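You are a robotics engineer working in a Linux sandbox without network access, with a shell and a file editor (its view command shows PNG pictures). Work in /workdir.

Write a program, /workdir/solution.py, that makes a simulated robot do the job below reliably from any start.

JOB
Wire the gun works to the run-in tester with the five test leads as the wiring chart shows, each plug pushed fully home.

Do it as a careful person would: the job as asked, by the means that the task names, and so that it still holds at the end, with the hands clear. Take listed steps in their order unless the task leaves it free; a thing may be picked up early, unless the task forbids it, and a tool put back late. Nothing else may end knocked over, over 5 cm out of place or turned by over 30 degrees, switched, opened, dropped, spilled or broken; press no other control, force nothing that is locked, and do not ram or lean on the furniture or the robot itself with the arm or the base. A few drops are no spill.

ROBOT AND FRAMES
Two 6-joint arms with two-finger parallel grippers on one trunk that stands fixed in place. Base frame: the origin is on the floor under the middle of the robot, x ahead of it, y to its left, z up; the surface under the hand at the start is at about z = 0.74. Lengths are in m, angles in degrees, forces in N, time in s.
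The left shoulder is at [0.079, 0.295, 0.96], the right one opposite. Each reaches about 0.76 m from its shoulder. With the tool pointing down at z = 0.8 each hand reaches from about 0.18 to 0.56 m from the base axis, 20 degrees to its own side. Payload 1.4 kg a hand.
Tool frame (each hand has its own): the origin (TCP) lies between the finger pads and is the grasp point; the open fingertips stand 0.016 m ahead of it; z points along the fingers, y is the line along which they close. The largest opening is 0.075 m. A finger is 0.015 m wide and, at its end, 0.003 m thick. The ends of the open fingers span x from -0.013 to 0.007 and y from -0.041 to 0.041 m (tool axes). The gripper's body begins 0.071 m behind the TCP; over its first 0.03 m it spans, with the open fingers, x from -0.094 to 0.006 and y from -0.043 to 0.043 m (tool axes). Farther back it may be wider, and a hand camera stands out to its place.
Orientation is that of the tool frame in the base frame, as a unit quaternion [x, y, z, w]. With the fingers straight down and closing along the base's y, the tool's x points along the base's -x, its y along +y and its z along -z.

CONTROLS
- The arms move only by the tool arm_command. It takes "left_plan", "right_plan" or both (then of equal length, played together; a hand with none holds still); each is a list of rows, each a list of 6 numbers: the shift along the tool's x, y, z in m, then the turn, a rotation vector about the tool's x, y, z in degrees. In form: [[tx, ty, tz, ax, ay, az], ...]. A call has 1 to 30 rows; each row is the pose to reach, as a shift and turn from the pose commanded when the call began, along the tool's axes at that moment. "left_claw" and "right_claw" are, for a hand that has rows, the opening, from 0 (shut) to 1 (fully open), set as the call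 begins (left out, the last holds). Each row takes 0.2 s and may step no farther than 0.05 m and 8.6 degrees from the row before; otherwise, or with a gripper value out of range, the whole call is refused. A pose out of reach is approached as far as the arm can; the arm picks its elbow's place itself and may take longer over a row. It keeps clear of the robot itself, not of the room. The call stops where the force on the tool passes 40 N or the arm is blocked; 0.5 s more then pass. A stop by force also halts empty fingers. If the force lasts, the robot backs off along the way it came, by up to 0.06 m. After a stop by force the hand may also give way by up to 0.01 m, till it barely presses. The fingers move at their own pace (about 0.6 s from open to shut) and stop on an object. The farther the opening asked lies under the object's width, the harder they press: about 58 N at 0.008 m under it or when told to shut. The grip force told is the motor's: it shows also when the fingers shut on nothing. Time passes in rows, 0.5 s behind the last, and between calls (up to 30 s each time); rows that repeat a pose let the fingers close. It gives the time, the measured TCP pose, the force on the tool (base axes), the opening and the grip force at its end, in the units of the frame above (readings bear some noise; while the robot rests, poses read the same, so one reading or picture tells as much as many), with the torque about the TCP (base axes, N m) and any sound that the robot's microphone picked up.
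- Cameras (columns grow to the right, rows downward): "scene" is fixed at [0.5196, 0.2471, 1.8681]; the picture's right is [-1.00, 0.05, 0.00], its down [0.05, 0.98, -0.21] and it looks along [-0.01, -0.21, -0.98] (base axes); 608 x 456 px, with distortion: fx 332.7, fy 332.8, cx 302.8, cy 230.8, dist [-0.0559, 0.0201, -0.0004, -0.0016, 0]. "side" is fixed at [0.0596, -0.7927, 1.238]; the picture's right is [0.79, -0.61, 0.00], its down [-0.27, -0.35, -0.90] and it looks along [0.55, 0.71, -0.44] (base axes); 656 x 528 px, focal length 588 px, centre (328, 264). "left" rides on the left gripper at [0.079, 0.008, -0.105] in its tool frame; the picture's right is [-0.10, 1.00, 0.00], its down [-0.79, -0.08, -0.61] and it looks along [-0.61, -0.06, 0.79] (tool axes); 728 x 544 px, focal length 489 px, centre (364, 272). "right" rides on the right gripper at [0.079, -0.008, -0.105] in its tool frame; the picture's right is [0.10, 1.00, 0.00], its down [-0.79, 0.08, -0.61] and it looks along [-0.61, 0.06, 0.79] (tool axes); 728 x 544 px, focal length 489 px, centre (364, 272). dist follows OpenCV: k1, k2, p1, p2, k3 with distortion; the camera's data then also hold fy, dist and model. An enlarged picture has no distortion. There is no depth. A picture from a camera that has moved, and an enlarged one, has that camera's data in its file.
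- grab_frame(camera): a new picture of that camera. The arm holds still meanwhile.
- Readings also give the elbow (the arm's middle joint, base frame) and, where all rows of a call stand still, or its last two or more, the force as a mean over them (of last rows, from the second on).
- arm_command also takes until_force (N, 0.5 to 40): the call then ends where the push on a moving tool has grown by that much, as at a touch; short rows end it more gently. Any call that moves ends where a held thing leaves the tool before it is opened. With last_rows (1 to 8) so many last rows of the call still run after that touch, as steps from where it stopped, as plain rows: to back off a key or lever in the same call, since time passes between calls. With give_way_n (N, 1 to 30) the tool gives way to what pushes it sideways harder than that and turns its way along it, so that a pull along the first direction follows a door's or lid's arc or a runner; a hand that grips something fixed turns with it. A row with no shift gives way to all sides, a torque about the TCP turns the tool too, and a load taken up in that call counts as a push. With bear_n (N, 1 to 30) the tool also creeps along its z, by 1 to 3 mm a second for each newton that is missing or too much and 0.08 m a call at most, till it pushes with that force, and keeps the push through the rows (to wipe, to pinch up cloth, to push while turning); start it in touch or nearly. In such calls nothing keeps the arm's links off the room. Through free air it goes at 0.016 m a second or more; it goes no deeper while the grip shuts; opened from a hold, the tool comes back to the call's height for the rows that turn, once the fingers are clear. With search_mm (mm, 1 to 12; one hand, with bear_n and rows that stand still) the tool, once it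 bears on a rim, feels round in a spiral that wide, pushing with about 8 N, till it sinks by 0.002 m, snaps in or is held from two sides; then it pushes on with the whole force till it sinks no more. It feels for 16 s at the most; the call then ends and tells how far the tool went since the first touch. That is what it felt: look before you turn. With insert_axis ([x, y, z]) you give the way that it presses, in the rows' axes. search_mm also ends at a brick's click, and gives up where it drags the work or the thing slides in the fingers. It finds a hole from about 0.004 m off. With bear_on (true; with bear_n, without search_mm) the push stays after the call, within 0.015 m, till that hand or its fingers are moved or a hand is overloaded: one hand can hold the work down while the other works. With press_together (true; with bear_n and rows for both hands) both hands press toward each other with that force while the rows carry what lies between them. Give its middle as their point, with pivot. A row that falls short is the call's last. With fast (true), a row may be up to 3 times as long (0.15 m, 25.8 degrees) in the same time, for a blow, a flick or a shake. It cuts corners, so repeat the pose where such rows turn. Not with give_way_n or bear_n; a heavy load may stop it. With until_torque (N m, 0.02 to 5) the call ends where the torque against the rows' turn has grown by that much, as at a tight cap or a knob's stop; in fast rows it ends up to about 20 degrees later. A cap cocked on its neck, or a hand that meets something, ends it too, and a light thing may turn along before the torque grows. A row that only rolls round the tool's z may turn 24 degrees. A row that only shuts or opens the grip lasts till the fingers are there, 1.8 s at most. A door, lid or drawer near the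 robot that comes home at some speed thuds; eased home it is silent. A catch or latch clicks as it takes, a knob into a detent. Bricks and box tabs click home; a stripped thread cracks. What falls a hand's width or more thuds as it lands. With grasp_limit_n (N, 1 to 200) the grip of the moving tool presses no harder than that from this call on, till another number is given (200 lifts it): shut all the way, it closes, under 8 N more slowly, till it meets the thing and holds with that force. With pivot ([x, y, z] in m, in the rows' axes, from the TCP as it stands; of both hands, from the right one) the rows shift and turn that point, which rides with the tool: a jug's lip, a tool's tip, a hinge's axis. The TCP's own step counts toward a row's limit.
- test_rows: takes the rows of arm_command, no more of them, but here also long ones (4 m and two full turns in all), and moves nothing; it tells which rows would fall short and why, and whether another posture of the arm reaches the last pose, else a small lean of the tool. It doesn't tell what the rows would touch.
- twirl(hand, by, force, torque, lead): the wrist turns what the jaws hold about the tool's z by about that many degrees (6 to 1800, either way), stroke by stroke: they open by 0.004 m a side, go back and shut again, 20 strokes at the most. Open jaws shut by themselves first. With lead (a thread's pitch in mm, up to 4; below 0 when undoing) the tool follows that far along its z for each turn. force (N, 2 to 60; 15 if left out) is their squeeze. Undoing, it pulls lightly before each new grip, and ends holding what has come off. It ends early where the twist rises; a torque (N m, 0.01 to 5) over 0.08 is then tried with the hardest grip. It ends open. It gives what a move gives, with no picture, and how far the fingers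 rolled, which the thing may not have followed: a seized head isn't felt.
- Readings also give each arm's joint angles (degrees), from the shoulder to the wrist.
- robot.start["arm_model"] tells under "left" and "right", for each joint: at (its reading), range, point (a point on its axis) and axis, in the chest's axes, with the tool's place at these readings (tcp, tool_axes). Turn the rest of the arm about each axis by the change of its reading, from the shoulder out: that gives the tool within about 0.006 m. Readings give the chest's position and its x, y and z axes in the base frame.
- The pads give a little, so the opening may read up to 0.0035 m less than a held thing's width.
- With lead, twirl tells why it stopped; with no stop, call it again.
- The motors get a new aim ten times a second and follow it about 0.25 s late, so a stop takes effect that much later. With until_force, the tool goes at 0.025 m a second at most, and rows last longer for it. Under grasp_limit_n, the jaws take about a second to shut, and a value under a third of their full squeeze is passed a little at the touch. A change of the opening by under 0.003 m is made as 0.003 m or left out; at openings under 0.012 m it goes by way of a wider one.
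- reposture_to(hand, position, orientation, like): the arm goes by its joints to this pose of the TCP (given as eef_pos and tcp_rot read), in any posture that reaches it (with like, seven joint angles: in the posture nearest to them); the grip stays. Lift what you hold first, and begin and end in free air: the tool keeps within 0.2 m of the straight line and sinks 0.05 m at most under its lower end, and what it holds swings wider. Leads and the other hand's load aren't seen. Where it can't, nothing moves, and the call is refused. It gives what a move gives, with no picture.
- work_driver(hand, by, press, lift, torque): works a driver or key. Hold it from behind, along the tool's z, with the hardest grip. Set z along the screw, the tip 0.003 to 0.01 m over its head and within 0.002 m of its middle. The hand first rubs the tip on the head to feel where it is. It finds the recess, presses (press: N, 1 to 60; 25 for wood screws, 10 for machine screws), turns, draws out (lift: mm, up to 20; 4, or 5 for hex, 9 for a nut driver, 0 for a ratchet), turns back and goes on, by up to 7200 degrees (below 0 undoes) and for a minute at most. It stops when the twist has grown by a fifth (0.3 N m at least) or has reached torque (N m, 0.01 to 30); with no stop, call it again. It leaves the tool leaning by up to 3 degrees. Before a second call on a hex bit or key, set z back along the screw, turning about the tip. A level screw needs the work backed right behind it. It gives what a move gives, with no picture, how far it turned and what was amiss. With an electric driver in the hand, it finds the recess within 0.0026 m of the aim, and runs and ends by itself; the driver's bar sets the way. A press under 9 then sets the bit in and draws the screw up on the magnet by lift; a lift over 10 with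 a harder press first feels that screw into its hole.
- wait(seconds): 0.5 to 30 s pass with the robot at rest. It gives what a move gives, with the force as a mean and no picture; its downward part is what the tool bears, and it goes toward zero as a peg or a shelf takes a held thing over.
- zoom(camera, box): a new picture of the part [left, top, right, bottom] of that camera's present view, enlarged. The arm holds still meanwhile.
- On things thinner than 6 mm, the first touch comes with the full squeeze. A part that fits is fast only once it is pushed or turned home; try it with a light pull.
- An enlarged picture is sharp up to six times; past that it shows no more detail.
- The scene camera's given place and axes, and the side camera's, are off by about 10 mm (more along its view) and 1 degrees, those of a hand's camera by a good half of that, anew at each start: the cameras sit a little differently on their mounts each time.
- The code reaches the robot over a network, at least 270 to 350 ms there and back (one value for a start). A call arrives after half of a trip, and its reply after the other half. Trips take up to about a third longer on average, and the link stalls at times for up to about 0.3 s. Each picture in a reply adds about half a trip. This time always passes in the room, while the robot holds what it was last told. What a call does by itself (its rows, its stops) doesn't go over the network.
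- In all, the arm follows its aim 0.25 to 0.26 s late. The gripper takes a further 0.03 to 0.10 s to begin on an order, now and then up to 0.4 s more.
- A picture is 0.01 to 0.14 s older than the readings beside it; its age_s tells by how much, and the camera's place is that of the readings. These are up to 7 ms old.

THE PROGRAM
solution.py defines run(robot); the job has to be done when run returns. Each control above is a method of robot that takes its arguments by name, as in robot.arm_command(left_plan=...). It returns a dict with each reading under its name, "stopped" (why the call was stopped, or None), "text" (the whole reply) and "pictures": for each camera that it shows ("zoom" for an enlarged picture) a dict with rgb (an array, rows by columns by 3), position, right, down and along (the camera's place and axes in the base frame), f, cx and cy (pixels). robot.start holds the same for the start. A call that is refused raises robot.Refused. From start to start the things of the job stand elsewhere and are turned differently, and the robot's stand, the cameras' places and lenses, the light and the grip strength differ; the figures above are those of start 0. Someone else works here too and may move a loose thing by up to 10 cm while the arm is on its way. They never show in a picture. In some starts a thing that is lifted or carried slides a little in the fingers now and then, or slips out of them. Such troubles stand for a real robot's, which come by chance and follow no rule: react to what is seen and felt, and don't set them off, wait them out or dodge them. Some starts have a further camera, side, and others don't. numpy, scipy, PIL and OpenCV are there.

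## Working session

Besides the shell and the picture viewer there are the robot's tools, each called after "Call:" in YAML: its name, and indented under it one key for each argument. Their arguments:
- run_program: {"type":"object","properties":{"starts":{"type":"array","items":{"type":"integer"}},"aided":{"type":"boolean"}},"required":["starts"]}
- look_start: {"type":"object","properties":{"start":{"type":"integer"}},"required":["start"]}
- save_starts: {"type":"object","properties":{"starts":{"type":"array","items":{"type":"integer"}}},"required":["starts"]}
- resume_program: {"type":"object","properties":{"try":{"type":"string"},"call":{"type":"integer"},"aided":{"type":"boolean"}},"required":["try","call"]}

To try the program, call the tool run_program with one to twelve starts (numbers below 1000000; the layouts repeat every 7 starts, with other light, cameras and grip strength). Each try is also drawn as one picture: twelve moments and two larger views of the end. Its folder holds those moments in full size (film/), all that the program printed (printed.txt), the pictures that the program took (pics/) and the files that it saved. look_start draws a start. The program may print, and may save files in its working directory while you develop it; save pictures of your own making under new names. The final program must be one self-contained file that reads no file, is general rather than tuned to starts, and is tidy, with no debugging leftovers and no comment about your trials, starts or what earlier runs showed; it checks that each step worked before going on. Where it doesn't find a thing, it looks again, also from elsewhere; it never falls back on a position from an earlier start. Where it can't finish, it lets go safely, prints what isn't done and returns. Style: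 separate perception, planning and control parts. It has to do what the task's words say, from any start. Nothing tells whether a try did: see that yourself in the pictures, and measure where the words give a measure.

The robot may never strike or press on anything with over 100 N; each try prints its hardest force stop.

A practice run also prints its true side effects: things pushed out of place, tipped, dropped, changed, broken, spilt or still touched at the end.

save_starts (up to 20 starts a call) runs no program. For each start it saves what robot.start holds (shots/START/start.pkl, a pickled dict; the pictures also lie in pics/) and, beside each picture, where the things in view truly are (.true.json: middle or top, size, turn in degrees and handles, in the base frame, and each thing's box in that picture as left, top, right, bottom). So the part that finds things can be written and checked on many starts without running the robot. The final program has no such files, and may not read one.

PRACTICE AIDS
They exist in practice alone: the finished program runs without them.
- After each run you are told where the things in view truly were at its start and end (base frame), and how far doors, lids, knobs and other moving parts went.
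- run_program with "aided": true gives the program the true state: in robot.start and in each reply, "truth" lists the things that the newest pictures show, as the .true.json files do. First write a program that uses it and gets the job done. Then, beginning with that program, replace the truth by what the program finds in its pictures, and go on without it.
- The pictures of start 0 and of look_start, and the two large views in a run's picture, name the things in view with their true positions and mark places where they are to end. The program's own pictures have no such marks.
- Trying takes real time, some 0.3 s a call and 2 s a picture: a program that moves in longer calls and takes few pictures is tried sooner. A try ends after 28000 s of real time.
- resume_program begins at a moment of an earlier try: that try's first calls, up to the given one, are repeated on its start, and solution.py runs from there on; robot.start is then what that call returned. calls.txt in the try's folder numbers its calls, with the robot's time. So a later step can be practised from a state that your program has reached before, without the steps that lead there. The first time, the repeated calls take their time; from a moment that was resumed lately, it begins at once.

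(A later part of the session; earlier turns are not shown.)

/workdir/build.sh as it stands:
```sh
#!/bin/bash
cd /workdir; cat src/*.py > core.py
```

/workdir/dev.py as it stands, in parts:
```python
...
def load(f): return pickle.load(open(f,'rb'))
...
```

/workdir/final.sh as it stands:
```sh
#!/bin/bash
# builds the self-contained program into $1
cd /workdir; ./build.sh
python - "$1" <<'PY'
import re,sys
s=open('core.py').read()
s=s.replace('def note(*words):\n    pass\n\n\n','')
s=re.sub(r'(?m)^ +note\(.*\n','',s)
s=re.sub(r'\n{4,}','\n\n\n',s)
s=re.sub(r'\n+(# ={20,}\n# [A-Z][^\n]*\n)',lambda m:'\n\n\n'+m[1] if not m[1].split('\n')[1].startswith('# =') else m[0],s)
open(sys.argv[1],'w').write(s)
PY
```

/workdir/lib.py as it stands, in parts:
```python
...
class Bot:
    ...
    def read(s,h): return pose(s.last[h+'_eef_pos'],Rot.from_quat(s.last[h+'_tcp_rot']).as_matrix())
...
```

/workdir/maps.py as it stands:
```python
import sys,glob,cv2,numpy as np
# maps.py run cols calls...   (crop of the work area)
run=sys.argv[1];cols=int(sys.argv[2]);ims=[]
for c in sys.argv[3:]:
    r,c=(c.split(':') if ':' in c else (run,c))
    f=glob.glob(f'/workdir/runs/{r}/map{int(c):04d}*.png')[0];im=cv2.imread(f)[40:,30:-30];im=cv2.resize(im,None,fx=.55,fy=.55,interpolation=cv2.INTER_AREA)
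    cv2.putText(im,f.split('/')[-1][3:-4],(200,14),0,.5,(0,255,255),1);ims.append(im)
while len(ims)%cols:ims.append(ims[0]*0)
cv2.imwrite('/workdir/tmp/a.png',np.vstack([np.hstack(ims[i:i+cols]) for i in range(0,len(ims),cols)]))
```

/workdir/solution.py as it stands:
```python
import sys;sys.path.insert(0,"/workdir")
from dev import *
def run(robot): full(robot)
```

View /workdir/runs/040_start148/film.png

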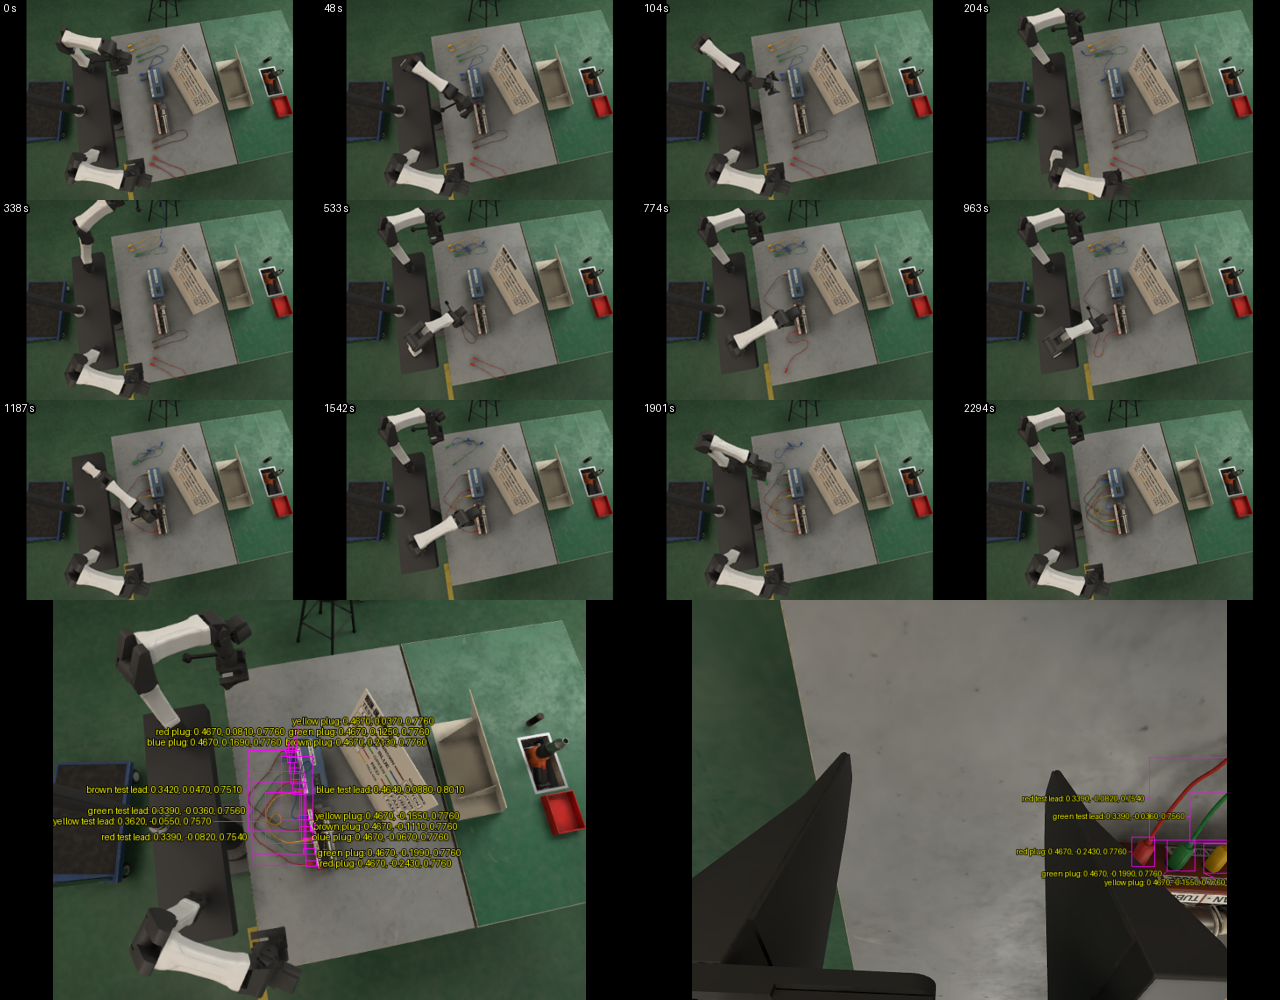

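```bash
cd /workdir; cp solution.py tmp/dev_stub.py; ./final.sh solution.py; wc -l solution.py; python -m py_compile solution.py && echo compiled; grep -nE "open\(|pickle|sys\.|import os|truth|/workdir|imwrite|imread" solution.py; grep -n -B3 -A1 -E "^# (Geometry|Perception|Planning|Control)" solution.py | sed -n 1,200p | cut -c1-90 | awk 'NR<=24'; grep -nE "^# (Geometry|Perception|Planning|Control)" solution.py; python - <<'EOF'
import ast
# the clean file must equal the tested one, apart from the logging calls
def norm(f):
    t=ast.parse(open(f).read())
    class S(ast.NodeTransformer):
        def visit_Expr(s,n):
            return None if isinstance(n.value,ast.Call) and isinstance(n.value.func,ast.Name) and n.value.func.id=='note' else n
    t=S().visit(t);t.body=[n for n in t.body if not(isinstance(n,ast.FunctionDef) and n.name=='note')]
    return ast.dump(t)
print('same code:',norm('core.py')==norm('solution.py'))
EOF
grep -nE "#" solution.py | grep -v "# ====" | cut -c1-150 | sed -E 's/ {2,}/ /g' | head -70
```

```text
2283 solution.py
compiled
695:    """The difference between an arm's readings and the truth: joint offsets, sag, camera mount."""
12-
13-
14-# =============================================================================
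15:# Geometry
16-# =============================================================================
--
238-
239-
240-# =============================================================================
241:# Perception: pictures
242-# =============================================================================
--
335-
336-
337-# =============================================================================
338:# Perception: the two socket panels
339-# A panel's frame: origin at its middle socket, x into it, y to the left, z up.
--
505-
506-
507-# =============================================================================
508:# Perception: leads and plugs
509-# A plug's frame: origin in the middle of the body's front face, x along the pin.
--
15:# Geometry
241:# Perception: pictures
338:# Perception: the two socket panels
508:# Perception: leads and plugs
680:# Perception: where the hands and their cameras truly are
768:# Perception: the bench and what is on it
986:# Perception: the wiring chart
1084:# Planning
1385:# Control: one arm
1606:# Control: getting to know the bench
1728:# Control: handling a plug
2027:# Control: the job
same code: True
15:# Geometry
143:# A finger's sections: z, front x and thickness.
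146:HAND_BOXES = (((-0.094, -0.047, -0.101), (0.012, 0.047, -0.062)), # body, wrist, camera
241:# Perception: pictures
338:# Perception: the two socket panels
339:# A panel's frame: origin at its middle socket, x into it, y to the left, z up.
508:# Perception: leads and plugs
509:# A plug's frame: origin in the middle of the body's front face, x along the pin.
512:LEAD_COLOURS = { # hue, hue tolerance, least saturation
680:# Perception: where the hands and their cameras truly are
685:JOINT_STIFFNESS = np.array([80.0, 75.0, 65.0, 10.5, 10.0, 9.0]) # N m per radian
686:FINGERTIP = np.array([0.0065, 0.0015, 0.014]) # its far corner, with the fingers shut
697: SAG = np.radians([0.035, 0.035, 0.09, 0.5, 0.4, 0.2]) # per N m of load
768:# Perception: the bench and what is on it
773:UNSEEN, BARE, OTHER = -3, -2, -1 # a cell holds one of these, or the number of a lead
777:CHART_BOX = ((0.15, -0.27, -SOCKET_HEIGHT), (0.36, 0.27, 0.31)) # from between the panels
779:EDGE_STRIP = 0.024 # how far in from an edge the floor may seem to reach
986:# Perception: the wiring chart
987:# Each row has a socket's name, two bars in a lead's colour, and a socket's name.
988:# The names are compared, as pictures, with the labels on the panels.
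991:NAME_SPANS = {"tester": (-2.71, -1.41), "gun works": (1.52, 2.83)} # with the bars' middles at -1 and 1
992:NAME_HALF_HEIGHT = 0.3 # in rows
1084:# Planning
1085:# A plug goes into its socket held from behind. One that lies the wrong way for
1086:# that is first taken from its pin's end and dragged round.
1095:TRAIL = 0.12 # the way over which a dragged lead swings in behind its plug
1096:CROWDED = 0.03 # the share of the fingers' room that other leads may take up
1097:PINCH_SKEWS = (0, -22, 22) # how far from square to a lead the fingers may shut on it
1100:LEAD_REACH = 0.40 # how far from a seated end the other one may be taken
1101:HOIST = np.array([0.64, 0.49, 0.56]) # over the bench, from where a whole lead hangs free
1112: self.swing = 115.0 - 0.58 * tilt # how far the hand can face away from its arm's bearing
1228: for _, twin in bench.loose_plugs(colour): # a lead drawn across its other plug sweeps that along
1291: if np.linalg.norm(place - start) > length - 0.06: # a straight lead can shove its plug off the bench
1294: if not bench.anchors(colour): # and one that is loose at both ends slides along as a whole
1385:# Control: one arm
1389:HELD_BACK = 0.018 # a hand this far from its command has met something
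1390:FREE_LAG = 0.007 # what friction and sag leave between them in free air
1492: if self.lag > FREE_LAG: # a stop leaves the robot's own command a little off this one
1606:# Control: getting to know the bench
1614:CHART_MIDDLE = np.array([0.24, 0.03, 0.125]) # from between the panels
1616: (0, 0.40, -0.05, -0.03), (-10, 0.36, 0.05, 0.03)) # heading, distance, aside, rise
1708:SCAN_POSES = ((0.26, 0.42, 0.94, 0, -10, 0.075), (0.37, 0.48, 0.97, 0, 0, 0.0), # x, y, z, heading,
1709: (0.45, 0.40, 0.96, 0, 8, 0.075), (0.38, 0.16, 0.97, 0, 0, 0.0), # tilt, opening
1728:# Control: handling a plug
1731:FLAT_GAPS = (0.0105, 0.0145) # the fingers' opening on a plug's sides
1732:EDGE_GAPS = (0.0105, 0.0190) # and on one that lies rolled onto an edge
1735:SNAG_FORCES = (14.0, 22.0) # the second is for postures where friction alone passes the first
1961: self.measure_hold(least_agreeing=0.0) # so close up, the panel tints the plug's edges
2019: arm.steer(self.tool(self.plug @ pose(-0.03 * X))) # held back if the pin has caught
2027:# Control: the job
2030:MOST_STEPS = 9 # for one plug at a go
2034:PINCH_GAP = 0.0014 # what a lead behind a plug leaves at the least
2035:SOCKET_VIEWS = ((0, 15), (25, 25), (-25, 25)) # heading from the arm's bearing, tilt
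2247: for kind in bench.panels: # or the next leads would bury it
```

Call:
run_program:
  starts: [149,150,151,152,153,154,155,156,157,158,159,160]

```text
start 149: the program ran to its end; ended at 1529 s after 901 calls; force stops 0; side effects: none; picture: runs/041_start149/film.png
truly, at the start (base frame, m): brown test lead middle [0.493, -0.415, 0.744]; brown plug middle [0.361, -0.371, 0.747], turned -52.0 degrees; brown plug middle [0.384, -0.329, 0.747], turned -39.0 degrees; blue test lead middle [0.566, 0.3, 0.743]; blue plug middle [0.406, 0.311, 0.747], turned 83.0 degrees; blue plug middle [0.43, 0.356, 0.747], turned -10.0 degrees; green test lead middle [0.678, 0.343, 0.743]; green plug middle [0.529, 0.302, 0.747], turned 20.0 degrees; green plug middle [0.524, 0.36, 0.747], turned 68.0 degrees; red test lead middle [0.688, -0.357, 0.743]; red plug middle [0.572, -0.459, 0.747], turned 65.0 degrees; red plug middle [0.546, -0.419, 0.747], turned -137.0 degrees; yellow test lead middle [0.536, 0.412, 0.743]; yellow plug middle [0.381, 0.44, 0.747], turned -57.0 degrees; yellow plug middle [0.408, 0.48, 0.747], turned -9.0 degrees
truly, at the end (base frame, m): brown test lead middle [0.363, 0.013, 0.751]; brown plug middle [0.467, 0.213, 0.776], turned 90.0 degrees; brown plug middle [0.467, -0.111, 0.776], turned -1.0 degrees; blue test lead middle [0.402, 0.111, 0.76]; blue plug middle [0.467, 0.169, 0.776], turned -81.0 degrees; blue plug middle [0.467, -0.067, 0.776], turned -34.0 degrees; green test lead middle [0.401, -0.082, 0.77]; green plug middle [0.467, -0.199, 0.776], turned -90.0 degrees; green plug middle [0.467, 0.125, 0.776], turned -97.0 degrees; red test lead middle [0.374, -0.083, 0.761]; red plug middle [0.467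, 0.081, 0.776], turned -85.0 degrees; red plug middle [0.467, -0.243, 0.776], turned 75.0 degrees; yellow test lead middle [0.357, -0.069, 0.756]; yellow plug middle [0.467, 0.037, 0.776], turned -63.0 degrees; yellow plug middle [0.467, -0.155, 0.776], turned -91.0 degrees
Trying again, as the red lead is no longer where it was.
Trying again, as the green lead would not follow.

start 150: the program ran to its end; ended at 1428 s after 770 calls; force stops 0; side effects: none; picture: runs/041_start150/film.png
truly, at the start (base frame, m): brown test lead middle [0.571, -0.322, 0.743]; brown plug middle [0.42, -0.353, 0.747], turned 39.0 degrees; brown plug middle [0.418, -0.305, 0.747], turned 43.0 degrees; blue test lead middle [0.571, 0.308, 0.743]; blue plug middle [0.418, 0.323, 0.747], turned 7.0 degrees; blue plug middle [0.43, 0.37, 0.747], turned 64.0 degrees; green test lead middle [0.68, 0.399, 0.744]; green plug middle [0.527, 0.371, 0.747], turned 114.0 degrees; green plug middle [0.528, 0.419, 0.747], turned 18.0 degrees; red test lead middle [0.656, -0.408, 0.743]; red plug middle [0.532, -0.5, 0.747], turned 7.0 degrees; red plug middle [0.51, -0.457, 0.747], turned -35.0 degrees; yellow test lead middle [0.616, 0.459, 0.743]; yellow plug middle [0.465, 0.484, 0.747], turned -25.0 degrees; yellow plug middle [0.478, 0.53, 0.747], turned -109.0 degrees
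truly, at the end (base frame, m): brown test lead middle [0.376, 0.049, 0.754]; brown plug middle [0.467, -0.111, 0.776], turned -50.0 degrees; brown plug middle [0.467, 0.213, 0.776], turned 89.0 degrees; blue test lead middle [0.326, 0.052, 0.751]; blue plug middle [0.467, 0.169, 0.776], turned -80.0 degrees; blue plug middle [0.467, -0.067, 0.776], turned -67.0 degrees; green test lead middle [0.34, -0.036, 0.754]; green plug middle [0.467, 0.125, 0.776], turned -68.0 degrees; green plug middle [0.467, -0.199, 0.776], turned -89.0 degrees; red test lead middle [0.38, -0.079, 0.765]; red plug middle [0.467, 0.081, 0.776], turned -82.0 degrees; red plug middle [0.467, -0.243, 0.776], turned -68.0 degrees; yellow test lead middle [0.337, -0.062, 0.762]; yellow plug middle [0.467, -0.155, 0.776], turned -92.0 degrees; yellow plug middle [0.467, 0.037, 0.776], turned -66.0 degrees
Trying again, as the brown plug has tipped in the fingers.

start 151: the program ran to its end; ended at 1547 s after 809 calls; force stops 0; side effects: none; picture: runs/041_start151/film.png
truly, at the start (base frame, m): brown test lead middle [0.572, -0.324, 0.743]; brown plug middle [0.429, -0.337, 0.747], turned -23.0 degrees; brown plug middle [0.418, -0.29, 0.747], turned 113.0 degrees; blue test lead middle [0.535, 0.282, 0.744]; blue plug middle [0.379, 0.269, 0.747], turned -128.0 degrees; blue plug middle [0.401, 0.312, 0.747], turned -3.0 degrees; green test lead middle [0.557, 0.35, 0.743]; green plug middle [0.407, 0.385, 0.747], turned 26.0 degrees; green plug middle [0.425, 0.43, 0.747], turned 19.0 degrees; red test lead middle [0.587, -0.445, 0.743]; red plug middle [0.442, -0.499, 0.747], turned -9.0 degrees; red plug middle [0.433, -0.452, 0.747], turned -51.0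 degrees; yellow test lead middle [0.622, 0.45, 0.743]; yellow plug middle [0.485, 0.521, 0.747], turned -36.0 degrees; yellow plug middle [0.513, 0.56, 0.747], turned -99.0 degrees
truly, at the end (base frame, m): brown test lead middle [0.343, 0.057, 0.752]; brown plug middle [0.467, 0.213, 0.776], turned 90.0 degrees; brown plug middle [0.467, -0.111, 0.776], turned -47.0 degrees; blue test lead middle [0.349, 0.049, 0.752]; blue plug middle [0.467, -0.067, 0.776], turned -64.0 degrees; blue plug middle [0.467, 0.169, 0.776], turned -45.0 degrees; green test lead middle [0.38, -0.044, 0.763]; green plug middle [0.467, 0.125, 0.776], turned -65.0 degrees; green plug middle [0.467, -0.199, 0.776], turned -91.0 degrees; red test lead middle [0.373, -0.085, 0.768]; red plug middle [0.467, 0.081, 0.776], turned -88.0 degrees; red plug middle [0.467, -0.243, 0.776], turned -80.0 degrees; yellow test lead middle [0.377, -0.024, 0.761]; yellow plug middle [0.467, -0.155, 0.776], turned -92.0 degrees; yellow plug middle [0.467, 0.037, 0.776], turned -81.0 degrees

start 152: the program ran to its end; ended at 1551 s after 877 calls; force stops 0; side effects: none; picture: runs/041_start152/film.png
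truly, at the start (base frame, m): brown test lead middle [0.557, -0.385, 0.743]; brown plug middle [0.406, -0.357, 0.747], turned 65.0 degrees; brown plug middle [0.421, -0.313, 0.747], turned 83.0 degrees; blue test lead middle [0.538, 0.199, 0.773]; blue plug middle [0.413, 0.241, 0.747], turned 74.0 degrees; blue plug middle [0.435, 0.284, 0.747], turned -42.0 degrees; green test lead middle [0.638, 0.323, 0.743]; green plug middle [0.484, 0.333, 0.747], turned 24.0 degrees; green plug middle [0.495, 0.38, 0.747], turned 28.0 degrees; red test lead middle [0.604, -0.435, 0.743]; red plug middle [0.459, -0.489, 0.747], turned 170.0 degrees; red plug middle [0.451, -0.443, 0.747], turned -6.0 degrees; yellow test lead middle [0.522, 0.546, 0.743]; yellow plug middle [0.377, 0.493, 0.747], turned 11.0 degrees; yellow plug middle [0.368, 0.54, 0.747], turned -51.0 degrees
truly, at the end (base frame, m): brown test lead middle [0.338, 0.047, 0.755]; brown plug middle [0.467, 0.213, 0.776], turned 90.0 degrees; brown plug middle [0.467, -0.111, 0.776], turned 43.0 degrees; blue test lead middle [0.354, 0.071, 0.754]; blue plug middle [0.467, 0.169, 0.776], turned -79.0 degrees; blue plug middle [0.467, -0.067, 0.776], turned -159.0 degrees; green test lead middle [0.364, -0.035, 0.758]; green plug middle [0.467, -0.199, 0.776], turned -91.0 degrees; green plug middle [0.467, 0.125, 0.776], turned -82.0 degrees; red test lead middle [0.386, -0.095, 0.754]; red plug middle [0.467, -0.243, 0.776], turned 33.0 degrees; red plug middle [0.467, 0.081, 0.776], turned -74.0 degrees; yellow test lead middle [0.342, -0.051, 0.765]; yellow plug middle [0.467, 0.037, 0.776], turned -85.0 degrees; yellow plug middle [0.467, -0.155, 0.776], turned -94.0 degrees
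Trying again, as the red lead is no longer where it was.

start 153: the program ran to its end; ended at 1544 s after 837 calls; force stops 0; side effects: none; picture: runs/041_start153/film.png
truly, at the start (base frame, m): brown test lead middle [0.644, -0.363, 0.743]; brown plug middle [0.49, -0.355, 0.747], turned 46.0 degrees; brown plug middle [0.5, -0.308, 0.747], turned 166.0 degrees; blue test lead middle [0.517, 0.29, 0.743]; blue plug middle [0.419, 0.177, 0.747], turned -52.0 degrees; blue plug middle [0.42, 0.225, 0.747], turned -1.0 degrees; green test lead middle [0.553, 0.428, 0.743]; green plug middle [0.435, 0.329, 0.747], turned 36.0 degrees; green plug middle [0.409, 0.37, 0.747], turned -156.0 degrees; red test lead middle [0.513, -0.281, 0.773]; red plug middle [0.381, -0.337, 0.747], turned 53.0 degrees; red plug middle [0.375, -0.29, 0.747], turned 70.0 degrees; yellow test lead middle [0.544, 0.536, 0.743]; yellow plug middle [0.398, 0.483, 0.747], turned -152.0 degrees; yellow plug middle [0.39, 0.531, 0.747], turned -32.0 degrees; wiring chart middle [0.678, 0.004, 0.907], turned -95.0 degrees
truly, at the end (base frame, m): brown test lead middle [0.374, 0.049, 0.761]; brown plug middle [0.467, -0.111, 0.776], turned -72.0 degrees; brown plug middle [0.467, 0.213, 0.776], turned 90.0 degrees; blue test lead middle [0.415, 0.026, 0.752]; blue plug middle [0.467, -0.067, 0.776], turned -86.0 degrees; blue plug middle [0.467, 0.169, 0.776], turned 89.0 degrees; green test lead middle [0.34, -0.038, 0.754]; green plug middle [0.467, 0.125, 0.776], turned -73.0 degrees; green plug middle [0.467, -0.199, 0.776], turned -91.0 degrees; red test lead middle [0.341, -0.09, 0.761]; red plug middle [0.467, 0.081, 0.776], turned -31.0 degrees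; red plug middle [0.467, -0.243, 0.776], turned 67.0 degrees; yellow test lead middle [0.346, -0.049, 0.764]; yellow plug middle [0.467, 0.037, 0.776], turned -84.0 degrees; yellow plug middle [0.467, -0.155, 0.776], turned -94.0 degrees

start 154: the program ran to its end; ended at 1431 s after 817 calls; force stops 0; side effects: none; picture: runs/041_start154/film.png
truly, at the start (base frame, m): brown test lead middle [0.541, -0.326, 0.743]; brown plug middle [0.388, -0.349, 0.747], turned 36.0 degrees; brown plug middle [0.388, -0.301, 0.747], turned 40.0 degrees; blue test lead middle [0.532, 0.314, 0.749]; blue plug middle [0.389, 0.269, 0.747], turned 49.0 degrees; blue plug middle [0.378, 0.316, 0.747], turned 11.0 degrees; green test lead middle [0.619, 0.291, 0.743]; green plug middle [0.465, 0.284, 0.747], turned 59.0 degrees; green plug middle [0.471, 0.332, 0.747], turned 52.0 degrees; red test lead middle [0.546, -0.43, 0.743]; red plug middle [0.392, -0.435, 0.747], turned -27.0 degrees; red plug middle [0.398, -0.388, 0.747], turned -69.0 degrees; yellow test lead middle [0.63, 0.448, 0.743]; yellow plug middle [0.48, 0.416, 0.747], turned 3.0 degrees; yellow plug middle [0.477, 0.464, 0.747], turned -59.0 degrees; wiring chart middle [0.692, 0.004, 0.907], turned -89.0 degrees
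truly, at the end (base frame, m): brown test lead middle [0.339, 0.051, 0.757]; brown plug middle [0.467, 0.213, 0.776], turned 90.0 degrees; brown plug middle [0.467, -0.111, 0.776], turned 68.0 degrees; blue test lead middle [0.331, 0.071, 0.755]; blue plug middle [0.467, 0.169, 0.776], turned -78.0 degrees; blue plug middle [0.467, -0.067, 0.776], turned -74.0 degrees; green test lead middle [0.338, -0.035, 0.756]; green plug middle [0.467, 0.125, 0.776], turned -66.0 degrees; green plug middle [0.467, -0.199, 0.776], turned -91.0 degrees; red test lead middle [0.378, -0.077, 0.762]; red plug middle [0.467, 0.081, 0.776], turned -87.0 degrees; red plug middle [0.467, -0.243, 0.776], turned -46.0 degrees; yellow test lead middle [0.337, -0.06, 0.763]; yellow plug middle [0.467, 0.037, 0.776], turned -102.0 degrees; yellow plug middle [0.467, -0.155, 0.776], turned 86.0 degrees

start 155: the program ran to its end; ended at 2723 s after 1475 calls; force stops 2, the hardest at 46 N; side effects: none; picture: runs/041_start155/film.png
truly, at the start (base frame, m): brown test lead middle [0.588, -0.315, 0.743]; brown plug middle [0.441, -0.362, 0.747], turned 45.0 degrees; brown plug middle [0.433, -0.315, 0.747], turned 49.0 degrees; blue test lead middle [0.534, 0.293, 0.743]; blue plug middle [0.43, 0.186, 0.747], turned -42.0 degrees; blue plug middle [0.429, 0.234, 0.747], turned -5.0 degrees; green test lead middle [0.581, 0.413, 0.743]; green plug middle [0.438, 0.356, 0.747], turned 50.0 degrees; green plug middle [0.427, 0.403, 0.747], turned 54.0 degrees; red test lead middle [0.526, -0.542, 0.743]; red plug middle [0.389, -0.473, 0.747], turned 33.0 degrees; red plug middle [0.417, -0.434, 0.747], turned -72.0 degrees; yellow test lead middle [0.522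, 0.527, 0.743]; yellow plug middle [0.381, 0.464, 0.747], turned 15.0 degrees; yellow plug middle [0.368, 0.51, 0.747], turned -47.0 degrees
truly, at the end (base frame, m): brown test lead middle [0.34, 0.048, 0.752]; brown plug middle [0.467, 0.213, 0.776], turned 89.0 degrees; brown plug middle [0.467, -0.111, 0.776], turned -43.0 degrees; blue test lead middle [0.42, 0.086, 0.765]; blue plug middle [0.467, -0.067, 0.776], turned 90.0 degrees; blue plug middle [0.465, 0.169, 0.777], turned -89.0 degrees; green test lead middle [0.36, -0.017, 0.759]; green plug middle [0.467, 0.125, 0.776], turned 50.0 degrees; green plug middle [0.467, -0.199, 0.776], turned -90.0 degrees; red test lead middle [0.34, -0.084, 0.753]; red plug middle [0.467, 0.081, 0.776], turned -67.0 degrees; red plug middle [0.467, -0.243, 0.776], turned 51.0 degrees; yellow test lead middle [0.368, -0.003, 0.758]; yellow plug middle [0.467, -0.155, 0.776], turned -90.0 degrees; yellow plug middle [0.467, 0.037, 0.776], turned -63.0 degrees
Left for later, as no plug of the blue lead can be taken.
Trying again, as the yellow lead is no longer where it was.
Trying again, as the green plug is not properly between the fingers.
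Trying again, as the green lead is no longer where it was.
Not done: the blue lead is not plugged fully home in the tester.

start 156: the program ran to its end; ended at 1593 s after 906 calls; force stops 0; side effects: none; picture: runs/041_start156/film.png
truly, at the start (base frame, m): brown test lead middle [0.493, -0.415, 0.744]; brown plug middle [0.361, -0.371, 0.747], turned -52.0 degrees; brown plug middle [0.384, -0.329, 0.747], turned -39.0 degrees; blue test lead middle [0.566, 0.3, 0.743]; blue plug middle [0.406, 0.311, 0.747], turned 83.0 degrees; blue plug middle [0.43, 0.356, 0.747], turned -10.0 degrees; green test lead middle [0.678, 0.343, 0.743]; green plug middle [0.529, 0.302, 0.747], turned 20.0 degrees; green plug middle [0.524, 0.36, 0.747], turned 68.0 degrees; red test lead middle [0.688, -0.357, 0.743]; red plug middle [0.572, -0.459, 0.747], turned 65.0 degrees; red plug middle [0.546, -0.419, 0.747], turned -137.0 degrees; yellow test lead middle [0.536, 0.412, 0.743]; yellow plug middle [0.381, 0.44, 0.747], turned -57.0 degrees; yellow plug middle [0.408, 0.48, 0.747], turned -9.0 degrees
truly, at the end (base frame, m): brown test lead middle [0.364, 0.012, 0.75]; brown plug middle [0.467, 0.213, 0.776], turned 90.0 degrees; brown plug middle [0.467, -0.111, 0.776], turned 37.0 degrees; blue test lead middle [0.406, 0.11, 0.759]; blue plug middle [0.467, 0.169, 0.776], turned -81.0 degrees; blue plug middle [0.467, -0.067, 0.776], turned -73.0 degrees; green test lead middle [0.403, -0.081, 0.77]; green plug middle [0.467, -0.199, 0.776], turned -91.0 degrees; green plug middle [0.467, 0.125, 0.776], turned -90.0 degrees; red test lead middle [0.376, -0.085, 0.761]; red plug middle [0.467, 0.081, 0.776], turned -77.0 degrees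; red plug middle [0.467, -0.243, 0.776], turned 88.0 degrees; yellow test lead middle [0.357, -0.07, 0.756]; yellow plug middle [0.467, 0.037, 0.776], turned -58.0 degrees; yellow plug middle [0.467, -0.155, 0.776], turned -91.0 degrees
Trying again, as the right hand is held back.

start 157: the program ran to its end; ended at 1420 s after 729 calls; force stops 0; side effects: none; picture: runs/041_start157/film.png
truly, at the start (base frame, m): brown test lead middle [0.571, -0.322, 0.743]; brown plug middle [0.42, -0.353, 0.747], turned 39.0 degrees; brown plug middle [0.418, -0.305, 0.747], turned 43.0 degrees; blue test lead middle [0.571, 0.308, 0.743]; blue plug middle [0.418, 0.323, 0.747], turned 7.0 degrees; blue plug middle [0.43, 0.37, 0.747], turned 64.0 degrees; green test lead middle [0.68, 0.399, 0.744]; green plug middle [0.527, 0.371, 0.747], turned 114.0 degrees; green plug middle [0.528, 0.419, 0.747], turned 18.0 degrees; red test lead middle [0.656, -0.408, 0.743]; red plug middle [0.532, -0.5, 0.747], turned 7.0 degrees; red plug middle [0.51, -0.457, 0.747], turned -35.0 degrees; yellow test lead middle [0.616, 0.459, 0.743]; yellow plug middle [0.465, 0.484, 0.747], turned -25.0 degrees; yellow plug middle [0.478, 0.53, 0.747], turned -109.0 degrees
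truly, at the end (base frame, m): brown test lead middle [0.34, 0.05, 0.752]; brown plug middle [0.467, 0.213, 0.776], turned 89.0 degrees; brown plug middle [0.467, -0.111, 0.776], turned -19.0 degrees; blue test lead middle [0.326, 0.049, 0.753]; blue plug middle [0.467, 0.169, 0.776], turned -78.0 degrees; blue plug middle [0.467, -0.067, 0.776], turned -72.0 degrees; green test lead middle [0.339, -0.037, 0.754]; green plug middle [0.467, 0.125, 0.776], turned -76.0 degrees; green plug middle [0.467, -0.199, 0.776], turned -89.0 degrees; red test lead middle [0.385, -0.075, 0.764]; red plug middle [0.467, 0.081, 0.776], turned -87.0 degrees; red plug middle [0.467, -0.243, 0.776], turned -75.0 degrees; yellow test lead middle [0.337, -0.06, 0.761]; yellow plug middle [0.467, -0.155, 0.776], turned -97.0 degrees; yellow plug middle [0.467, 0.037, 0.776], turned -77.0 degrees

start 158: the program ran to its end; ended at 1751 s after 945 calls; force stops 0; side effects: none; picture: runs/041_start158/film.png
truly, at the start (base frame, m): brown test lead middle [0.572, -0.324, 0.743]; brown plug middle [0.429, -0.337, 0.747], turned -23.0 degrees; brown plug middle [0.418, -0.29, 0.747], turned 113.0 degrees; blue test lead middle [0.535, 0.282, 0.744]; blue plug middle [0.379, 0.269, 0.747], turned -128.0 degrees; blue plug middle [0.401, 0.312, 0.747], turned -3.0 degrees; green test lead middle [0.557, 0.35, 0.743]; green plug middle [0.407, 0.385, 0.747], turned 26.0 degrees; green plug middle [0.425, 0.43, 0.747], turned 19.0 degrees; red test lead middle [0.587, -0.445, 0.743]; red plug middle [0.442, -0.499, 0.747], turned -9.0 degrees; red plug middle [0.433, -0.452, 0.747], turned -51.0 degrees; yellow test lead middle [0.622, 0.45, 0.743]; yellow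 plug middle [0.485, 0.521, 0.747], turned -36.0 degrees; yellow plug middle [0.513, 0.56, 0.747], turned -99.0 degrees
truly, at the end (base frame, m): brown test lead middle [0.343, 0.056, 0.751]; brown plug middle [0.467, 0.213, 0.776], turned 90.0 degrees; brown plug middle [0.467, -0.111, 0.776], turned -13.0 degrees; blue test lead middle [0.349, 0.05, 0.752]; blue plug middle [0.467, -0.067, 0.776], turned -56.0 degrees; blue plug middle [0.467, 0.169, 0.776], turned -50.0 degrees; green test lead middle [0.378, -0.042, 0.763]; green plug middle [0.467, 0.125, 0.776], turned 26.0 degrees; green plug middle [0.467, -0.199, 0.776], turned -91.0 degrees; red test lead middle [0.382, -0.083, 0.767]; red plug middle [0.467, 0.081, 0.776], turned -90.0 degrees; red plug middle [0.467, -0.243, 0.776], turned -70.0 degrees; yellow test lead middle [0.367, -0.026, 0.776]; yellow plug middle [0.467, -0.155, 0.776], turned -97.0 degrees; yellow plug middle [0.467, 0.037, 0.776], turned -46.0 degrees
Trying again, as the yellow plug is no longer where it was.

start 159: the program ran to its end; ended at 1748 s after 988 calls; force stops 0; side effects: none; picture: runs/041_start159/film.png
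truly, at the start (base frame, m): brown test lead middle [0.557, -0.385, 0.743]; brown plug middle [0.406, -0.357, 0.747], turned 65.0 degrees; brown plug middle [0.422, -0.313, 0.747], turned 83.0 degrees; blue test lead middle [0.538, 0.199, 0.773]; blue plug middle [0.413, 0.241, 0.747], turned 74.0 degrees; blue plug middle [0.435, 0.284, 0.747], turned -42.0 degrees; green test lead middle [0.638, 0.323, 0.743]; green plug middle [0.484, 0.333, 0.747], turned 24.0 degrees; green plug middle [0.495, 0.38, 0.747], turned 28.0 degrees; red test lead middle [0.604, -0.435, 0.743]; red plug middle [0.459, -0.489, 0.747], turned 170.0 degrees; red plug middle [0.451, -0.443, 0.747], turned -6.0 degrees; yellow test lead middle [0.522, 0.546, 0.743]; yellow plug middle [0.377, 0.493, 0.747], turned 11.0 degrees; yellow plug middle [0.368, 0.54, 0.747], turned -51.0 degrees
truly, at the end (base frame, m): brown test lead middle [0.355, 0.042, 0.753]; brown plug middle [0.467, 0.213, 0.776], turned 90.0 degrees; brown plug middle [0.467, -0.111, 0.776], turned -72.0 degrees; blue test lead middle [0.389, 0.099, 0.756]; blue plug middle [0.467, 0.169, 0.776], turned -82.0 degrees; blue plug middle [0.467, -0.067, 0.776], turned 84.0 degrees; green test lead middle [0.436, -0.009, 0.767]; green plug middle [0.467, 0.125, 0.776], turned 78.0 degrees; green plug middle [0.467, -0.199, 0.776], turned -90.0 degrees; red test lead middle [0.423, -0.114, 0.752]; red plug middle [0.467, -0.243, 0.776], turned -70.0 degrees; red plug middle [0.467, 0.081, 0.776], turned -79.0 degrees; yellow test lead middle [0.36, -0.066, 0.758]; yellow plug middle [0.467, 0.037, 0.776], turned -70.0 degrees; yellow plug middle [0.467, -0.155, 0.777], turned -90.0 degrees
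Trying again, as the yellow plug has tipped in the fingers.
Trying again, as the yellow plug has tipped in the fingers.

start 160: the program ran to its end; ended at 1849 s after 1018 calls; force stops 0; side effects: none; picture: runs/041_start160/film.png
truly, at the start (base frame, m): brown test lead middle [0.644, -0.363, 0.743]; brown plug middle [0.49, -0.355, 0.747], turned 46.0 degrees; brown plug middle [0.5, -0.308, 0.747], turned 166.0 degrees; blue test lead middle [0.517, 0.291, 0.743]; blue plug middle [0.419, 0.177, 0.747], turned -52.0 degrees; blue plug middle [0.42, 0.225, 0.747], turned -1.0 degrees; green test lead middle [0.553, 0.428, 0.743]; green plug middle [0.435, 0.33, 0.747], turned 36.0 degrees; green plug middle [0.409, 0.37, 0.747], turned -156.0 degrees; red test lead middle [0.513, -0.281, 0.773]; red plug middle [0.381, -0.337, 0.747], turned 53.0 degrees; red plug middle [0.375, -0.289, 0.747], turned 70.0 degrees; yellow test lead middle [0.544, 0.536, 0.743]; yellow plug middle [0.398, 0.483, 0.747], turned -152.0 degrees; yellow plug middle [0.39, 0.531, 0.747], turned -32.0 degrees; wiring chart middle [0.678, 0.004, 0.907], turned -95.0 degrees
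truly, at the end (base frame, m): brown test lead middle [0.344, 0.034, 0.761]; brown plug middle [0.467, -0.111, 0.776], turned -73.0 degrees; brown plug middle [0.467, 0.213, 0.776], turned 90.0 degrees; blue test lead middle [0.423, 0.036, 0.754]; blue plug middle [0.467, -0.067, 0.776], turned -62.0 degrees; blue plug middle [0.467, 0.169, 0.776], turned 89.0 degrees; green test lead middle [0.346, -0.02, 0.753]; green plug middle [0.467, 0.125, 0.776], turned -72.0 degrees; green plug middle [0.467, -0.199, 0.776], turned -89.0 degrees; red test lead middle [0.368, -0.055, 0.762]; red plug middle [0.467, 0.081, 0.776], turned -46.0 degrees; red plug middle [0.467, -0.243, 0.776], turned 7.0 degrees; yellow test lead middle [0.335, -0.057, 0.762]; yellow plug middle [0.467, -0.155, 0.776], turned -92.0 degrees; yellow plug middle [0.467, 0.037, 0.776], turned -73.0 degrees
Trying again, as the brown plug cannot be made out.
Trying again, as the brown plug cannot be made out.
Trying again, as the brown plug cannot be made out.
```

```bash
cd /workdir; cp solution.py tmp/solution_041.py; R=runs/041_start155; ls $R; cat $R/printed.txt; ls $R/pics | wc -l; ls $R/pics | tail -4; sed -n '1,3p' $R/calls.txt | cut -c1-250; tail -3 $R/calls.txt | cut -c1-250; grep -n -i "limit\|stopped" $R/calls.txt | cut -c1-220 | head; cat sheet.py
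```

```text
calls.txt
film
film.png
pics
printed.txt
solution.py
Left for later, as no plug of the blue lead can be taken.
Trying again, as the yellow lead is no longer where it was.
Trying again, as the green plug is not properly between the fingers.
Trying again, as the green lead is no longer where it was.
Not done: the blue lead is not plugged fully home in the tester.
1118
997_right.json
997_right.png
999_right.json
999_right.png
1 2.5 s arm_command
2 5.6 s arm_command
3 6.0 s grab_frame
1473 2720.2 s arm_command
1474 2721.7 s arm_command
1475 2723.2 s arm_command
import sys,cv2,numpy as np
# usage: sheet.py cols width files...
cols=int(sys.argv[1]);w=int(sys.argv[2]);h=int(w*544/728)
ims=[]
for f in sys.argv[3:]:
    im=cv2.imread(f);s=min(w/im.shape[1],h/im.shape[0]);im=cv2.resize(im,None,fx=s,fy=s,interpolation=cv2.INTER_AREA)
    c=np.zeros((h,w,3),np.uint8);c[:im.shape[0],:im.shape[1]]=im[:h,:w]
    cv2.putText(c,f.split('/')[-1][:-4],(3,14),0,.5,(0,255,255),1);ims.append(c)
while len(ims)%cols:ims.append(ims[0]*0)
cv2.imwrite('/workdir/tmp/a.png',np.vstack([np.hstack(ims[i:i+cols]) for i in range(0,len(ims),cols)]))
```

```bash
cd /workdir; R=runs/041_start155; ls $R/pics | grep png | sed -E 's/\.png//' | sort -n | awk -F_ '$1>=1000{printf "%s%s ", $1, substr($2,1,1)}'; echo; python - <<'EOF'
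import json,glob,numpy as np
R='/workdir/runs/041_start155/pics/'
out=[]
for f in sorted(glob.glob(R+'*_zoom.json'),key=lambda f:int(f.split('/')[-1].split('_')[0])):
    n=int(f.split('/')[-1].split('_')[0]);d=json.load(open(f))
    if n<900: continue
    if not out: print(list(d))
    p=np.array(d['position']);r,dn,a=map(np.array,(d['right'],d['down'],d['along']))
    import cv2;h,w=cv2.imread(f[:-5]+'.png').shape[:2]
    ray=a+r*(w/2-d['cx'])/d['f']+dn*(h/2-d['cy'])/d['f'];q=p+ray*(0.776-p[2])/ray[2]
    if abs(q[0]-0.467)<0.03 and abs(q[1]-0.169)<0.02: out.append(n)
print(out)
EOF
```

```text
1002l 1015l 1017l 1020l 1022l 1024l 1027r 1029r 1031r 1033r 1035r 1038l 1040z 1051l 1053l 1055l 1057l 1059l 1061l 1064l 1066z 1078l 1080l 1082z 1086z 1088z 1091l 1093l 1094z 1107z 1108l 1115l 1116z 1118l 1119z 1121l 1132l 1133z 1134l 1136l 1147l 1148z 1150l 1152l 1154l 1156l 1158l 1161r 1163r 1165r 1168r 1170r 1173l 1186l 1188l 1190l 1192l 1194l 1196l 1198z 1201z 1203z 1206l 1208l 1209z 1226z 1227l 1231l 1232z 1236r 1237z 1239r 1240z 1242r 1243z 1245r 1246z 1248r 1249z 1252l 1253z 1255l 1256z 1258l 1269l 1270z 1271l 1273l 1284l 1285z 1287l 1288z 1290l 1291z 1293l 1294z 1297r 1299z 1301r 1302z 1304r 1305z 1307r 1308z 1310r 1311z 1314l 1315z 1317l 1318z 1320l 1331l 1332z 1333l 1335l 1346l 1347z 1349l 1350z 1352l 1353z 1355l 1356z 1359r 1360z 1362r 1363z 1365r 1366z 1368r 1369z 1371r 1372z 1376l 1377z 1379l 1380z 1382l 1393l 1394z 1395l 1397l 1408l 1409z 1411l 1412z 1414l 1415z 1417l 1418z 1421r 1422z 1424r 1425z 1427r 1428z 1430r 1431z 1433r 1434z 1437l 1438z 1440l 1441z 1443l 1455l 1456z 1457l 1459l 1470l 1471z 1473l 1474z 1476l 1477z 1479l 1480z 1483r 1484z 1486r 1487z 1489r 1490z 1492r 1493z 1495r 1496z 1499l 1500z 1502l 1503z 1505l 1516l 1517z 1519l 1531l 1532z 1534l 1535z 1537l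 1538z 1540l 1541z 
['position', 'right', 'down', 'along', 'f', 'cx', 'cy', 'age_s']
['position', 'right', 'down', 'along', 'f', 'cx', 'cy', 'age_s']
['position', 'right', 'down', 'along', 'f', 'cx', 'cy', 'age_s']
['position', 'right', 'down', 'along', 'f', 'cx', 'cy', 'age_s']
['position', 'right', 'down', 'along', 'f', 'cx', 'cy', 'age_s']
['position', 'right', 'down', 'along', 'f', 'cx', 'cy', 'age_s']
['position', 'right', 'down', 'along', 'f', 'cx', 'cy', 'age_s']
['position', 'right', 'down', 'along', 'f', 'cx', 'cy', 'age_s']
['position', 'right', 'down', 'along', 'f', 'cx', 'cy', 'age_s']
['position', 'right', 'down', 'along', 'f', 'cx', 'cy', 'age_s']
['position', 'right', 'down', 'along', 'f', 'cx', 'cy', 'age_s']
['position', 'right', 'down', 'along', 'f', 'cx', 'cy', 'age_s']
['position', 'right', 'down', 'along', 'f', 'cx', 'cy', 'age_s']
['position', 'right', 'down', 'along', 'f', 'cx', 'cy', 'age_s']
['position', 'right', 'down', 'along', 'f', 'cx', 'cy', 'age_s']
['position', 'right', 'down', 'along', 'f', 'cx', 'cy', 'age_s']
['position', 'right', 'down', 'along', 'f', 'cx', 'cy', 'age_s']
['position', 'right', 'down', 'along', 'f', 'cx', 'cy', 'age_s']
['position', 'right', 'down', 'along', 'f', 'cx', 'cy', 'age_s']
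['position', 'right', 'down', 'along', 'f', 'cx', 'cy', 'age_s']
['position', 'right', 'down', 'along', 'f', 'cx', 'cy', 'age_s']
[1094, 1107, 1116, 1119, 1133, 1148, 1256, 1270, 1285, 1318, 1332, 1347, 1380, 1394, 1409, 1441, 1456, 1471, 1503, 1517, 1532]
```

View /workdir/runs/041_start155/film.png

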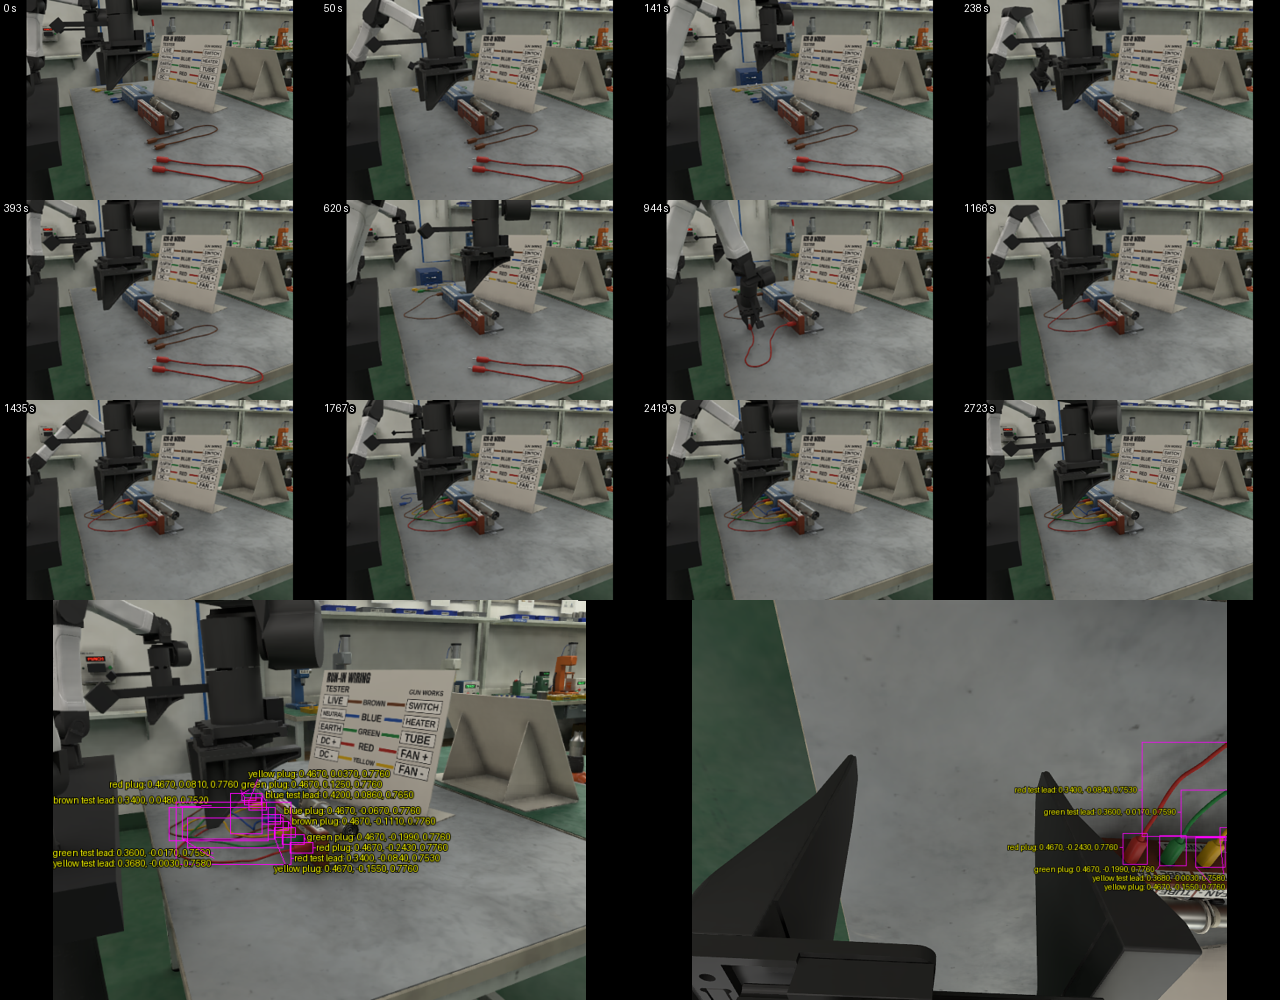

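```bash
cd /workdir; P=runs/041_start155/pics; python sheet.py 4 390 $P/1094_zoom.png $P/1107_zoom.png $P/1116_zoom.png $P/1119_zoom.png $P/1133_zoom.png $P/1134_left.png $P/1148_zoom.png $P/1256_zoom.png $P/1270_zoom.png $P/1271_left.png $P/1532_zoom.png $P/1531_left.png
```

```text
(no output)
```

View /workdir/tmp/a.png

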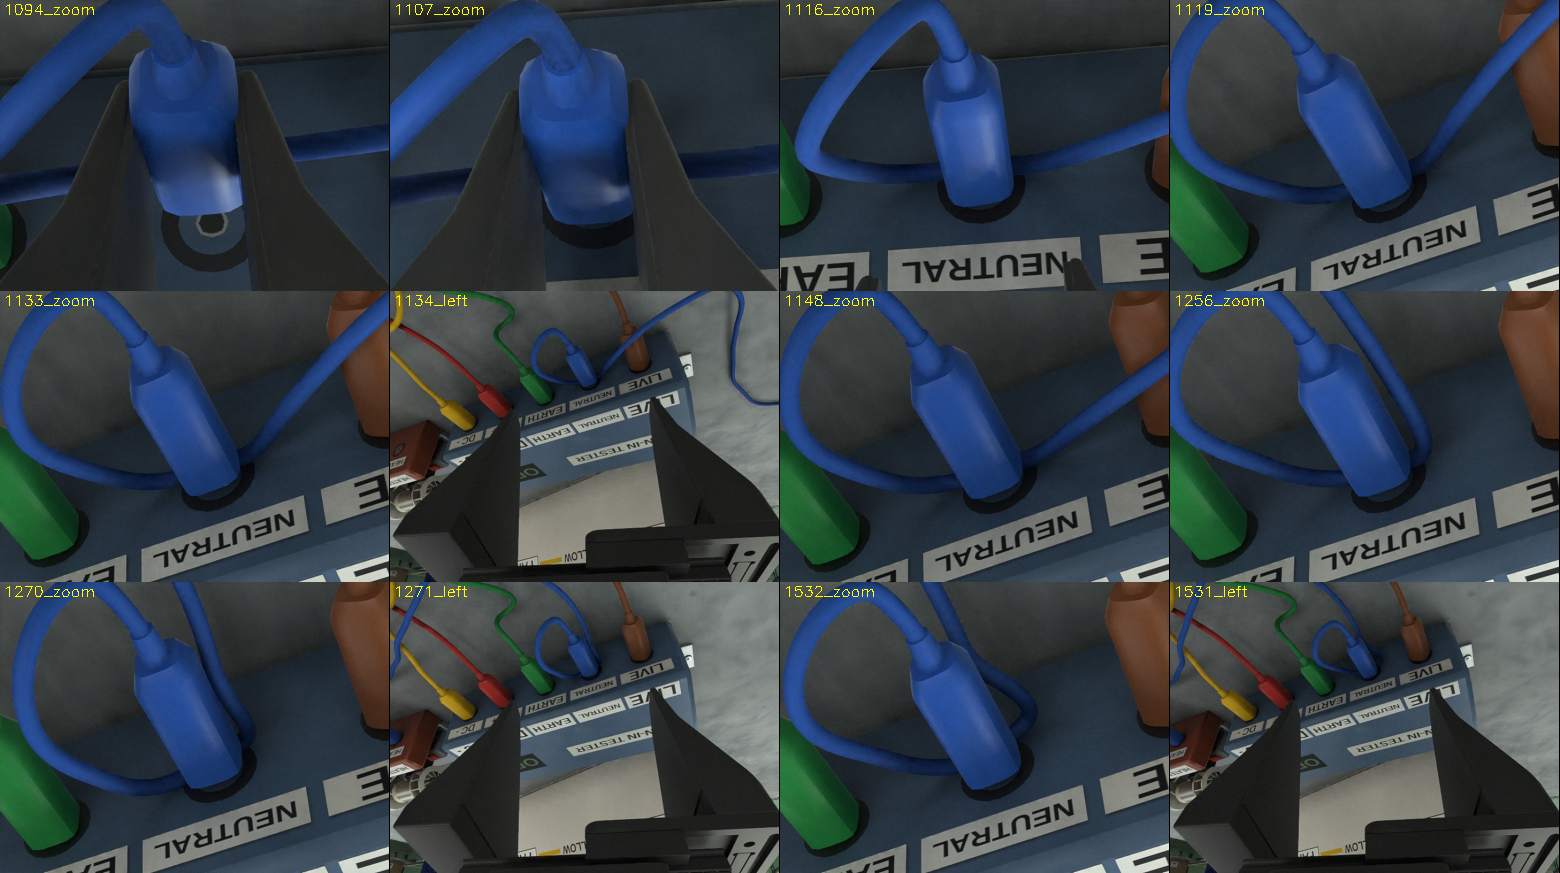

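```bash
cd /workdir; python maps.py 040_start148 3 84 121 209 684 746 1174 040_start141:117 040_start141:177 040_start141:288 040_start141:732 040_start141:863 040_start141:905; ls runs/040_start148/p*.jpg | wc -l; awk '/STATE s121 /{f=1} f&&/picture/{printf "%s:%s ",$1,$3} /PRINT Left/{exit}' runs/040_start148/log.txt
```

```text
505
c124:52 c126:53 c129:54 c131:55 c134:56 c136:57 c137:58 c142:59 c143:60 c147:61 c148:62 c150:63 c152:64 c154:65 c156:66 c158:67 c161:68 c163:69 c165:70 c167:71 c169:72 
```

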